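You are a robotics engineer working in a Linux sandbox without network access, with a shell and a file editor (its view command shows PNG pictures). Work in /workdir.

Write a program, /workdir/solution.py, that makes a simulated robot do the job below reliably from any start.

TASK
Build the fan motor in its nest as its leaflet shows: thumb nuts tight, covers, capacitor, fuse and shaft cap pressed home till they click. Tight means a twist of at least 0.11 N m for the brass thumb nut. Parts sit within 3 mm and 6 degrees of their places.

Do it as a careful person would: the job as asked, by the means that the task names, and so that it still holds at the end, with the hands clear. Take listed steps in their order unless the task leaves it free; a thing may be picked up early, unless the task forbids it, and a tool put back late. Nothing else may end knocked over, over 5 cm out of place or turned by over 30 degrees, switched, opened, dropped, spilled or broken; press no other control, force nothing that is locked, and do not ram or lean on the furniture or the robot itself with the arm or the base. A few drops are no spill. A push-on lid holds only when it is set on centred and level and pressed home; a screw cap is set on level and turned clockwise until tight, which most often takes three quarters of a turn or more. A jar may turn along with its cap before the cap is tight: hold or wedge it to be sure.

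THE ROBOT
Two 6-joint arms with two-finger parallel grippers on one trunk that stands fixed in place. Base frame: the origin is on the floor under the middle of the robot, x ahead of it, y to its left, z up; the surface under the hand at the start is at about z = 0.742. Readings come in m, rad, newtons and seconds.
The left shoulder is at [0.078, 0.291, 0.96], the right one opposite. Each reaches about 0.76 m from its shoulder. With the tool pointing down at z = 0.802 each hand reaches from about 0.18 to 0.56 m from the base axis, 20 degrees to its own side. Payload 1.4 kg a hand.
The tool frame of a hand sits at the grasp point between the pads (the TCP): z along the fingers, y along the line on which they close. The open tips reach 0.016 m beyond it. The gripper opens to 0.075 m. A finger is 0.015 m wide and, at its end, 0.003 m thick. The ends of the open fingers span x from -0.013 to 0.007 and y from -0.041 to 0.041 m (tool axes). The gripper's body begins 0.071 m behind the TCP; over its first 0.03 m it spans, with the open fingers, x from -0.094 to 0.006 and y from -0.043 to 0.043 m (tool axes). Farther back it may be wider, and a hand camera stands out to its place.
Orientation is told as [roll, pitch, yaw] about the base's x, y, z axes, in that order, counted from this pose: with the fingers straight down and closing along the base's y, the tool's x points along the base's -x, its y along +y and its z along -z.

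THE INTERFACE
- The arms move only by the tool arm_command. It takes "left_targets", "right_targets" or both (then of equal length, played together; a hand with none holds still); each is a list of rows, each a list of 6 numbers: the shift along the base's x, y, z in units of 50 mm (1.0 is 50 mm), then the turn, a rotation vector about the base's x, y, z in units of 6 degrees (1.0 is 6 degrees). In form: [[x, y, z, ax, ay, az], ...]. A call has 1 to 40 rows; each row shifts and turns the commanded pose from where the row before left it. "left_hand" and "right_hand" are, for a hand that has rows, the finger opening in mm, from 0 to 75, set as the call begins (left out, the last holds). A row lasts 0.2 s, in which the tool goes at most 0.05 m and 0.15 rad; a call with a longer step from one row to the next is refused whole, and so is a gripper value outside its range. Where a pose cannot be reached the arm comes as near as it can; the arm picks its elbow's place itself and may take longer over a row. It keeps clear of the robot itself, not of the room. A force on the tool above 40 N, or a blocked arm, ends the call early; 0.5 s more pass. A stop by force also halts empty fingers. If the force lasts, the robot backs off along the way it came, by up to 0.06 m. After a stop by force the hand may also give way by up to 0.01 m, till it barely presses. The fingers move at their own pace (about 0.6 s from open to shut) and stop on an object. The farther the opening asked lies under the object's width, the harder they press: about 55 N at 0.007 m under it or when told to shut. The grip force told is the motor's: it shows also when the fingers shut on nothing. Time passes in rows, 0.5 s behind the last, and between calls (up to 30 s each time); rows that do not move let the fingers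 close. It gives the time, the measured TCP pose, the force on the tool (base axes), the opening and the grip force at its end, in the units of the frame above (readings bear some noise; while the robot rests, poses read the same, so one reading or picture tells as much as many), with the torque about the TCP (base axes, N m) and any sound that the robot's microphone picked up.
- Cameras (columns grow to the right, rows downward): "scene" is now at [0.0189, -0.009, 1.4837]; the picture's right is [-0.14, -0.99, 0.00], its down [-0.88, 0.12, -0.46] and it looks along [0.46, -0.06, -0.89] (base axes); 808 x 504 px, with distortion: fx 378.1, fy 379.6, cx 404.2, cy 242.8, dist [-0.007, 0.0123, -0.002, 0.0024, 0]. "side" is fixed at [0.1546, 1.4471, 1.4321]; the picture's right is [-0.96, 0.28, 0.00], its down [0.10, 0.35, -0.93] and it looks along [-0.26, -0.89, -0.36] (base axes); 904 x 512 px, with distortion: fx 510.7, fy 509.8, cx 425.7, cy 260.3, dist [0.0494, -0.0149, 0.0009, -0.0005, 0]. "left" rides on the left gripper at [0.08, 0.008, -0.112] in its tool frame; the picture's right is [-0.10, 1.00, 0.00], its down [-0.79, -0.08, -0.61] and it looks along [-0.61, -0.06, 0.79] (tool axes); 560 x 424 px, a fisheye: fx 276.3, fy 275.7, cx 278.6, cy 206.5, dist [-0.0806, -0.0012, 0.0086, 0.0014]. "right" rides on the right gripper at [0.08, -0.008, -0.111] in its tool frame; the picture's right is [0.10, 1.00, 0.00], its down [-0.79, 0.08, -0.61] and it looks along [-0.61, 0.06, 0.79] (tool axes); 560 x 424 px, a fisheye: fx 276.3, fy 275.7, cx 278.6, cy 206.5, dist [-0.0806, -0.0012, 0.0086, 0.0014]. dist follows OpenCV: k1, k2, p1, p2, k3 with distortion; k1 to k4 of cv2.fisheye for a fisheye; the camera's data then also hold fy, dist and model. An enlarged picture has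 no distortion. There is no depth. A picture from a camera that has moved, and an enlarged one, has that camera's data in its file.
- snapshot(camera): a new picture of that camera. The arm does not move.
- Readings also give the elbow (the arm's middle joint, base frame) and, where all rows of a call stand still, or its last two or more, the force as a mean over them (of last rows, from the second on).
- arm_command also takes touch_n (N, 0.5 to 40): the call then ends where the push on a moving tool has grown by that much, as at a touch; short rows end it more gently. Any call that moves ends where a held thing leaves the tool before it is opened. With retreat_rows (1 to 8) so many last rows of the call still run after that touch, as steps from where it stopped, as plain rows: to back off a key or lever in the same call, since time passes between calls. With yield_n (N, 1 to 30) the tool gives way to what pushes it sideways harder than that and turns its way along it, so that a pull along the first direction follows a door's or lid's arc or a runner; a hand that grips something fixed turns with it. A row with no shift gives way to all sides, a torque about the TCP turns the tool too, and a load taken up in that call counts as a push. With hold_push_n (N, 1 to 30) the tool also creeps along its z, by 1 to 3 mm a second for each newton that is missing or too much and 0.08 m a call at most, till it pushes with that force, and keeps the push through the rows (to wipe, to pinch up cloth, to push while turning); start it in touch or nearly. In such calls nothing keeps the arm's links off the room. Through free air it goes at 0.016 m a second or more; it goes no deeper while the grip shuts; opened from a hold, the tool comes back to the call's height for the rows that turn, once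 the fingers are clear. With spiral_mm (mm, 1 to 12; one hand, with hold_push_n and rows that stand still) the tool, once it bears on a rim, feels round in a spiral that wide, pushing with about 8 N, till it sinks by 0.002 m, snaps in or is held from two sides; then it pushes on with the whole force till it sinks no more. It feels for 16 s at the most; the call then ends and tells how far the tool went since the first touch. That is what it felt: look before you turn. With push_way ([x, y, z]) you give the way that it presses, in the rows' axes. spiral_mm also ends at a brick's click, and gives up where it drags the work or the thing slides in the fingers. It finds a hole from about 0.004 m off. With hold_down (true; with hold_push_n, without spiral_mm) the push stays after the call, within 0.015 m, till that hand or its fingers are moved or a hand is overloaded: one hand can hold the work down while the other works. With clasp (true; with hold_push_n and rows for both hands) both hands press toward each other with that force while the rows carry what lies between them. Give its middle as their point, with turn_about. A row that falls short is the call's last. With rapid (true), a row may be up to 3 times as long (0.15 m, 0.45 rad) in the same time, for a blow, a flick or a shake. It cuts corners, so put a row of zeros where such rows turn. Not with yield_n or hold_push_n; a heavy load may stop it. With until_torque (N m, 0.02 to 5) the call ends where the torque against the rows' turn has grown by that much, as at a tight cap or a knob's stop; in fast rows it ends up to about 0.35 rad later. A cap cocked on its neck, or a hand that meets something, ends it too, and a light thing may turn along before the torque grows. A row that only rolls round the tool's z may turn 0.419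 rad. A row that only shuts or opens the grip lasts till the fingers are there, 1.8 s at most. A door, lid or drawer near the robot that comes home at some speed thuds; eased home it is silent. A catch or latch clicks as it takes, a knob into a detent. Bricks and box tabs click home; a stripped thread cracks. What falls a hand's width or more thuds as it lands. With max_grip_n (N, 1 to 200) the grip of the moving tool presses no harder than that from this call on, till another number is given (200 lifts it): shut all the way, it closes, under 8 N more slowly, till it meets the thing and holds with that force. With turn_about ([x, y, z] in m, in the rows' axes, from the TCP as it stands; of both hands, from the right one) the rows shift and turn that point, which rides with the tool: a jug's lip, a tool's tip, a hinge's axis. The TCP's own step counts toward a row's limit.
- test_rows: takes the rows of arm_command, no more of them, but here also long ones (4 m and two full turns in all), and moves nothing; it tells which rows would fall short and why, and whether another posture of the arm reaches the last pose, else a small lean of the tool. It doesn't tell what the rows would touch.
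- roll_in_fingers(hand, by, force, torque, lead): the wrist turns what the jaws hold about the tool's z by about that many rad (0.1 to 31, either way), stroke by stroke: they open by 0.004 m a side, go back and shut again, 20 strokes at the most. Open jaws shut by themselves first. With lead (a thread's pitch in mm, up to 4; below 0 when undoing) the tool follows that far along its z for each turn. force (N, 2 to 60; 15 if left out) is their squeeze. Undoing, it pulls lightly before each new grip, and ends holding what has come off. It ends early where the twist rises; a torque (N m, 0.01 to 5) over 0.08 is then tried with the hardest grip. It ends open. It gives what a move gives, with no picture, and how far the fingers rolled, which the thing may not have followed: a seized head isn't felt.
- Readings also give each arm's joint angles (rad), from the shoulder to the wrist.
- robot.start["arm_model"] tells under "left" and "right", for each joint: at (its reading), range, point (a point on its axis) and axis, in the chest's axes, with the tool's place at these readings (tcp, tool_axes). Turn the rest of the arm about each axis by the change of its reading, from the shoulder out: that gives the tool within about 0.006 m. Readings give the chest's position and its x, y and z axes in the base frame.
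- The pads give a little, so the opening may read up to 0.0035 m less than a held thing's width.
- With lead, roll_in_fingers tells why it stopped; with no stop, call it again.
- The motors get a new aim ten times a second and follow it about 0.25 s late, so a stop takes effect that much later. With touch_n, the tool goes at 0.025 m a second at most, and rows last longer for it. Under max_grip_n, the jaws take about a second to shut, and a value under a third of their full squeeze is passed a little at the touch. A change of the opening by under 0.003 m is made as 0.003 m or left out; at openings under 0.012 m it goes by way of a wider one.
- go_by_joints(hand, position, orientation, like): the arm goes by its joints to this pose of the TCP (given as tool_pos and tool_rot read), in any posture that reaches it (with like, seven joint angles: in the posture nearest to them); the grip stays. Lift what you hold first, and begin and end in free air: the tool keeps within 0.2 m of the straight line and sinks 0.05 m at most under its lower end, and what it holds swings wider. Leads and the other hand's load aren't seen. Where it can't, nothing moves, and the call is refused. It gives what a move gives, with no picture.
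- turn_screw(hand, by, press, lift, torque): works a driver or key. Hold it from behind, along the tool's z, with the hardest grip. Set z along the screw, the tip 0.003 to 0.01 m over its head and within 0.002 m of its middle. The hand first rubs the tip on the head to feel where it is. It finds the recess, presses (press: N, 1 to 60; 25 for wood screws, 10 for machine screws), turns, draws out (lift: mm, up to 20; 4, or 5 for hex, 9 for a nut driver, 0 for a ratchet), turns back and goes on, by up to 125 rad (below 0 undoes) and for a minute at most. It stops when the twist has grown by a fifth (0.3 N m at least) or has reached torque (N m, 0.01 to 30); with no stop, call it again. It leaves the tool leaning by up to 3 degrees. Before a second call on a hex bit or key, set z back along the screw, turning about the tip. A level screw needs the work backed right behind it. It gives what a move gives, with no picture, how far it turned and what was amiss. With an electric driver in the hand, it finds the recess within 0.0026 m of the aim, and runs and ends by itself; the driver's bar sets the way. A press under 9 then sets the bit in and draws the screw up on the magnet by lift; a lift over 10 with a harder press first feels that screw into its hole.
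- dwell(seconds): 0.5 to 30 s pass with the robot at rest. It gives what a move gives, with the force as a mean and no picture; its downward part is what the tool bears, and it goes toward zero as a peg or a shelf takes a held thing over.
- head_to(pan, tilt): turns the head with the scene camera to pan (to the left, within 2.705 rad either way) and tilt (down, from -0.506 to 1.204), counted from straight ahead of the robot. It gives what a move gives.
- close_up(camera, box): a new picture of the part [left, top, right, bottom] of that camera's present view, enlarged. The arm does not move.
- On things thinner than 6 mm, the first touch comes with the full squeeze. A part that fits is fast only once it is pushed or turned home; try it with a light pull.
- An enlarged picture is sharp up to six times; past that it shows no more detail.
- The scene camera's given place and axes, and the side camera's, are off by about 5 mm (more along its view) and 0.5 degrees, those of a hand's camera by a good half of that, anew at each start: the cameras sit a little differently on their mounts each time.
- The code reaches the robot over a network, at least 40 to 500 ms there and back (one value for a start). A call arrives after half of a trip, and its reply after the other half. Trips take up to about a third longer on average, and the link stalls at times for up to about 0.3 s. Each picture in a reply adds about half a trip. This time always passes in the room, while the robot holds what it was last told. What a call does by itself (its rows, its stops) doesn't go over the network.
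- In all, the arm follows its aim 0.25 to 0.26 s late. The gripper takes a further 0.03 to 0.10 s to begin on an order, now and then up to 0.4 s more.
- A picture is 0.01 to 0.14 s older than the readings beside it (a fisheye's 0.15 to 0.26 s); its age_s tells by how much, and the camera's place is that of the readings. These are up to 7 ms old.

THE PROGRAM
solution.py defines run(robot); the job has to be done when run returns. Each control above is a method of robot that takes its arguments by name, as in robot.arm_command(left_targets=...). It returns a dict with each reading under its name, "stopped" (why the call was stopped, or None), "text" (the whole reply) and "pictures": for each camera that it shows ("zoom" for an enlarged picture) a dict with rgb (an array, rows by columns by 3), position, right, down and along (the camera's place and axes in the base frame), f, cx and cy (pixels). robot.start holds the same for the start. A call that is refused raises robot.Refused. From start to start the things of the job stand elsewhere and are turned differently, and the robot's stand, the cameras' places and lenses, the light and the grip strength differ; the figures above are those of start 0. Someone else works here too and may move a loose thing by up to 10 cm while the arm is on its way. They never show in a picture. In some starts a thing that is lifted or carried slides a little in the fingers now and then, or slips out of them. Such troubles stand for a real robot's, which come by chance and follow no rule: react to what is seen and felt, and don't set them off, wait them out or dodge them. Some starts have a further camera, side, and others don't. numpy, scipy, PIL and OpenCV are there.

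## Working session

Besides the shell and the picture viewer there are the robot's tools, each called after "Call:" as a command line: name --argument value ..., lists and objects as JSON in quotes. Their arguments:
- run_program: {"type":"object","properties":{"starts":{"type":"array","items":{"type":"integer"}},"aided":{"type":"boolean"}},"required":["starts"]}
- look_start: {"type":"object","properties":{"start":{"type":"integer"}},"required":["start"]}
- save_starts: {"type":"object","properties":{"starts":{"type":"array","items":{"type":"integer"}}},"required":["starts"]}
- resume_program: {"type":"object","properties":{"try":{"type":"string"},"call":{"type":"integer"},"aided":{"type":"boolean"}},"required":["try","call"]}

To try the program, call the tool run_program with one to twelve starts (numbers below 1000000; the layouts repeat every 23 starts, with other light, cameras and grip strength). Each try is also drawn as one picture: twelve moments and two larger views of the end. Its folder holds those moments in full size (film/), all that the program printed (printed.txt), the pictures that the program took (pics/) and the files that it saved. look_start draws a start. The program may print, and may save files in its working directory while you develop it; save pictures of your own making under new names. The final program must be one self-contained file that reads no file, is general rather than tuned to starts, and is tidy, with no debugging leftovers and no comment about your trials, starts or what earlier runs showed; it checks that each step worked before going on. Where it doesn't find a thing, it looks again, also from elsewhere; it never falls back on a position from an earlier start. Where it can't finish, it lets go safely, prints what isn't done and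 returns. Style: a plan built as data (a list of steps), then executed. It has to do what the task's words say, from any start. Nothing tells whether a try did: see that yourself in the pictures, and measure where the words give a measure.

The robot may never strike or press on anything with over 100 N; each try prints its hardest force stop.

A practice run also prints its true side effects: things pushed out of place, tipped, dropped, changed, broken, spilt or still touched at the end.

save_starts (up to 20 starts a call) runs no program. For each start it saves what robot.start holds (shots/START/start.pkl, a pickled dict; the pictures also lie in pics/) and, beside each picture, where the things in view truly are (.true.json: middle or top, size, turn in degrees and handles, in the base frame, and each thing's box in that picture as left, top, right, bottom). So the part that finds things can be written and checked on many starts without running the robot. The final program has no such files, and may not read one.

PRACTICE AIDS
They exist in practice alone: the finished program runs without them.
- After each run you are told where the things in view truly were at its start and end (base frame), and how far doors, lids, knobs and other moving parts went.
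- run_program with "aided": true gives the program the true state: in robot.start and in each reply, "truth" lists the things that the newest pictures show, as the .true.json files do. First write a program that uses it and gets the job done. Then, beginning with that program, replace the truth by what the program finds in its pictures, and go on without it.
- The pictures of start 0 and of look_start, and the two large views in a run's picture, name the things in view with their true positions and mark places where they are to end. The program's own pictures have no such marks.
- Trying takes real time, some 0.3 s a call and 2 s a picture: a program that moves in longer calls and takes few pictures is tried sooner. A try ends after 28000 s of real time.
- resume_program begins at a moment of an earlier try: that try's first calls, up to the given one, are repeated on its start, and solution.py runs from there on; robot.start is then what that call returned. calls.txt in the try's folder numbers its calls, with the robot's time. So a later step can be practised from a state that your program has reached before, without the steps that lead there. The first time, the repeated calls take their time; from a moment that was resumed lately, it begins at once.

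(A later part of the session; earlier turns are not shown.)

Call:
run_program --starts '[259,260,243,244]'

```text
start 259: the program ran to its end; ended at 2624 s after 1355 calls; force stops 0; side effects: none; picture: runs/069_start259/film.png
truly, at the start (base frame, m): stator middle [0.352, 0.282, 0.763], turned -47.0 degrees; rotor middle [0.648, 0.073, 0.764], turned -134.0 degrees; front motor shield middle [0.563, -0.113, 0.756], turned 144.0 degrees; bronze bush middle [0.281, 0.112, 0.752], turned 156.0 degrees; felt ring middle [0.314, 0.181, 0.75], turned 121.0 degrees; red spacer middle [0.304, 0.029, 0.748], turned 77.0 degrees; bronze bush middle [0.245, 0.089, 0.752], turned 72.0 degrees; felt ring middle [0.333, -0.052, 0.75], turned 29.0 degrees; red spacer middle [0.543, 0.015, 0.748], turned 14.0 degrees; brass thumb nut middle [0.249, 0.151, 0.749], turned -76.0 degrees; brass thumb nut middle [0.489, -0.227, 0.749], turned 14.0 degrees; brass thumb nut middle [0.593, 0.133, 0.749], turned -39.0 degrees; brass thumb nut middle [0.456, -0.164, 0.749], turned 147.0 degrees; black bearing cover middle [0.411, -0.109, 0.754], turned 120.0 degrees; blue bearing cover middle [0.485, -0.04, 0.754], turned 151.0 degrees; black capacitor middle [0.391, -0.013, 0.751], turned 23.0 degrees
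truly, at the end (base frame, m): stator middle [0.44, 0.111, 0.801], turned -45.0 degrees; rotor middle [0.44, 0.111, 0.824], turned -4.0 degrees; front motor shield middle [0.441, 0.111, 0.824], turned 135.0 degrees; bronze bush middle [0.441, 0.111, 0.765], turned -129.0 degrees; felt ring middle [0.441, 0.111, 0.763], turned 109.0 degrees; red spacer middle [0.44, 0.111, 0.817], turned 122.0 degrees; bronze bush middle [0.44, 0.111, 0.839], turned 118.0 degrees; felt ring middle [0.441, 0.111, 0.837], turned 56.0 degrees; brass thumb nut middle [0.441, 0.155, 0.836], turned -44.0 degrees; brass thumb nut middle [0.441, 0.066, 0.836], turned 15.0 degrees; brass thumb nut middle [0.486, 0.11, 0.836], turned -69.0 degrees; brass thumb nut middle [0.397, 0.111, 0.836], turned 139.0 degrees; black bearing cover middle [0.441, 0.111, 0.768], turned -165.0 degrees; blue bearing cover middle [0.441, 0.111, 0.841], turned 164.0 degrees; black capacitor middle [0.488, 0.064, 0.77], turned 135.0 degrees; white thermal fuse middle [0.395, 0.158, 0.767], turned 135.0 degrees
The fuse has clicked home.
The capacitor has clicked home.
The black cover has clicked home.
A thumb nut is tight at 0.26 N m.
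A thumb nut is tight at 0.24 N m.
A thumb nut is tight at 0.14 N m.
A thumb nut is tight at 0.22 N m.
The blue cover has clicked home.
The shaft cap has clicked home.

start 260: the program ran to its end; ended at 3897 s after 1895 calls; force stops 0; side effects: none; picture: runs/069_start260/film.png
truly, at the start (base frame, m): stator middle [0.343, 0.156, 0.763], turned 149.0 degrees; rotor middle [0.674, 0.143, 0.764], turned 30.0 degrees; front motor shield middle [0.649, -0.065, 0.756], turned -77.0 degrees; bronze bush middle [0.537, 0.288, 0.752], turned -88.0 degrees; felt ring middle [0.275, 0.101, 0.75], turned -54.0 degrees; red spacer middle [0.443, 0.004, 0.748], turned -47.0 degrees; bronze bush middle [0.528, 0.208, 0.752], turned -28.0 degrees; felt ring middle [0.449, 0.18, 0.75], turned -55.0 degrees; red spacer middle [0.688, 0.079, 0.748], turned -126.0 degrees; brass thumb nut middle [0.638, 0.115, 0.749], turned 13.0 degrees; brass thumb nut middle [0.405, -0.061, 0.749], turned 16.0 degrees; brass thumb nut middle [0.445, -0.093, 0.749], turned -52.0 degrees; brass thumb nut middle [0.548, -0.149, 0.749], turned -31.0 degrees; black bearing cover middle [0.375, 0.017, 0.754], turned 105.0 degrees; blue bearing cover middle [0.501, -0.041, 0.754], turned -30.0 degrees; black capacitor middle [0.622, -0.169, 0.751], turned -122.0 degrees
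truly, at the end (base frame, m): stator middle [0.547, 0.076, 0.801], turned 135.0 degrees; rotor middle [0.548, 0.075, 0.824], turned 16.0 degrees; front motor shield middle [0.547, 0.075, 0.824], turned -46.0 degrees; bronze bush middle [0.547, 0.075, 0.839], turned -89.0 degrees; felt ring middle [0.548, 0.075, 0.837], turned -8.0 degrees; red spacer middle [0.548, 0.076, 0.784], turned 6.0 degrees; felt ring middle [0.548, 0.075, 0.763], turned -6.0 degrees; red spacer middle [0.548, 0.075, 0.817], turned -82.0 degrees; brass thumb nut middle [0.503, 0.075, 0.836], turned -72.0 degrees; brass thumb nut middle [0.548, 0.12, 0.836], turned 13.0 degrees; brass thumb nut middle [0.592, 0.075, 0.836], turned -47.0 degrees; brass thumb nut middle [0.547, 0.03, 0.836], turned -52.0 degrees; black bearing cover middle [0.548, 0.075, 0.768], turned -43.0 degrees; blue bearing cover middle [0.547, 0.075, 0.841], turned -16.0 degrees; black capacitor middle [0.594, 0.028, 0.77], turned -45.0 degrees; white thermal fuse middle [0.501, 0.122, 0.767], turned 134.0 degrees
The fuse has clicked home.
The capacitor has clicked home.
The black cover has clicked home.
Trouble: the rotor does not go down
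Trouble: the rotor does not sit right
A thumb nut is tight at 0.21 N m.
A thumb nut is tight at 0.22 N m.
A thumb nut is tight at 0.25 N m.
A thumb nut is tight at 0.21 N m.
The blue cover has clicked home.
The shaft cap has clicked home.

start 243: the program ran to its end; ended at 2776 s after 1435 calls; force stops 0; side effects: none; picture: runs/069_start243/film.png
truly, at the start (base frame, m): stator middle [0.359, 0.226, 0.763], turned -45.0 degrees; rotor middle [0.576, 0.197, 0.809], turned 113.0 degrees; front motor shield middle [0.599, -0.045, 0.756], turned -57.0 degrees; bronze bush middle [0.438, -0.053, 0.752], turned -101.0 degrees; felt ring middle [0.285, 0.112, 0.75], turned -122.0 degrees; red spacer middle [0.401, -0.093, 0.748], turned -78.0 degrees; bronze bush middle [0.224, 0.102, 0.752], turned 164.0 degrees; felt ring middle [0.445, 0.304, 0.75], turned 105.0 degrees; red spacer middle [0.34, 0.088, 0.748], turned 123.0 degrees; brass thumb nut middle [0.618, 0.134, 0.749], turned 15.0 degrees; brass thumb nut middle [0.719, -0.075, 0.749], turned -6.0 degrees; brass thumb nut middle [0.477, 0.258, 0.749], turned 24.0 degrees; brass thumb nut middle [0.554, -0.224, 0.749], turned -68.0 degrees; black bearing cover middle [0.593, -0.177, 0.754], turned 104.0 degrees; blue bearing cover middle [0.399, 0.058, 0.754], turned 74.0 degrees; black capacitor middle [0.514, -0.117, 0.751], turned -130.0 degrees
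truly, at the end (base frame, m): stator middle [0.512, 0.109, 0.801], turned -45.0 degrees; rotor middle [0.512, 0.11, 0.824], turned 114.0 degrees; front motor shield middle [0.511, 0.11, 0.824], turned -45.0 degrees; bronze bush middle [0.512, 0.11, 0.765], turned -57.0 degrees; felt ring middle [0.512, 0.11, 0.837], turned -94.0 degrees; red spacer middle [0.511, 0.11, 0.817], turned -34.0 degrees; bronze bush middle [0.511, 0.11, 0.839], turned -121.0 degrees; felt ring middle [0.512, 0.109, 0.763], turned 118.0 degrees; red spacer middle [0.512, 0.11, 0.784], turned 151.0 degrees; brass thumb nut middle [0.557, 0.11, 0.836], turned -31.0 degrees; brass thumb nut middle [0.468, 0.11, 0.836], turned -15.0 degrees; brass thumb nut middle [0.512, 0.154, 0.836], turned -29.0 degrees; brass thumb nut middle [0.512, 0.065, 0.836], turned -73.0 degrees; black bearing cover middle [0.512, 0.11, 0.768], turned 88.0 degrees; blue bearing cover middle [0.511, 0.11, 0.841], turned 74.0 degrees; black capacitor middle [0.559, 0.063, 0.77], turned 134.0 degrees
The fuse has clicked home.
The capacitor has clicked home.
The black cover has clicked home.
A thumb nut is tight at 0.25 N m.
A thumb nut is tight at 0.34 N m.
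A thumb nut is tight at 0.25 N m.
A thumb nut is tight at 0.24 N m.
The blue cover has clicked home.
The shaft cap has clicked home.

start 244: the program ran to its end; ended at 3761 s after 2099 calls; force stops 0; side effects: none; picture: runs/069_start244/film.png
truly, at the start (base frame, m): stator middle [0.506, 0.231, 0.763], turned 48.0 degrees; rotor middle [0.749, -0.013, 0.764], turned 177.0 degrees; front motor shield middle [0.527, -0.118, 0.756], turned 47.0 degrees; bronze bush middle [0.415, 0.152, 0.752], turned 128.0 degrees; felt ring middle [0.419, 0.014, 0.75], turned 15.0 degrees; red spacer middle [0.402, 0.283, 0.748], turned 71.0 degrees; bronze bush middle [0.499, 0.072, 0.752], turned 90.0 degrees; felt ring middle [0.476, -0.004, 0.75], turned -175.0 degrees; red spacer middle [0.424, -0.187, 0.748], turned 65.0 degrees; brass thumb nut middle [0.615, -0.208, 0.749], turned 35.0 degrees; brass thumb nut middle [0.629, 0.187, 0.749], turned -111.0 degrees; brass thumb nut middle [0.37, 0.101, 0.749], turned 92.0 degrees; brass thumb nut middle [0.525, -0.009, 0.749], turned -96.0 degrees; black bearing cover middle [0.477, 0.124, 0.754], turned 0.0 degrees; blue bearing cover middle [0.691, 0.14, 0.754], turned 4.0 degrees; black capacitor middle [0.397, -0.11, 0.751], turned 105.0 degrees
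truly, at the end (base frame, m): stator middle [0.589, 0.065, 0.801], turned 90.0 degrees; rotor middle [0.589, 0.066, 0.824], turned -167.0 degrees; front motor shield middle [0.589, 0.066, 0.824], turned 90.0 degrees; bronze bush middle [0.589, 0.066, 0.839], turned 144.0 degrees; felt ring middle [0.589, 0.066, 0.837], turned 31.0 degrees; red spacer middle [0.59, 0.066, 0.784], turned 32.0 degrees; bronze bush middle [0.59, 0.066, 0.765], turned 76.0 degrees; felt ring middle [0.589, 0.066, 0.763], turned -173.0 degrees; red spacer middle [0.59, 0.066, 0.817], turned 126.0 degrees; brass thumb nut middle [0.558, 0.034, 0.836], turned 30.0 degrees; brass thumb nut middle [0.621, 0.097, 0.836], turned -156.0 degrees; brass thumb nut middle [0.558, 0.097, 0.836], turned 53.0 degrees; brass thumb nut middle [0.621, 0.034, 0.836], turned 179.0 degrees; black bearing cover middle [0.589, 0.066, 0.768], turned 14.0 degrees; blue bearing cover middle [0.589, 0.066, 0.841], turned 4.0 degrees; black capacitor middle [0.589, 0.0, 0.77], turned -90.0 degrees
The fuse has clicked home.
The capacitor has clicked home.
The black cover has clicked home.
Trouble: the rotor is not in the fingers
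Trouble: the rotor does not go in
Trouble: the rotor does not go in
A thumb nut is tight at 0.24 N m.
A thumb nut is tight at 0.17 N m.
A thumb nut is tight at 0.18 N m.
A thumb nut is tight at 0.18 N m.
The blue cover has clicked home.
The shaft cap has clicked home.
```

```bash
cd /workdir; cmp solution.py runs/069_start244/solution.py && echo "solution.py is the tried version"
```

```text
solution.py is the tried version
```

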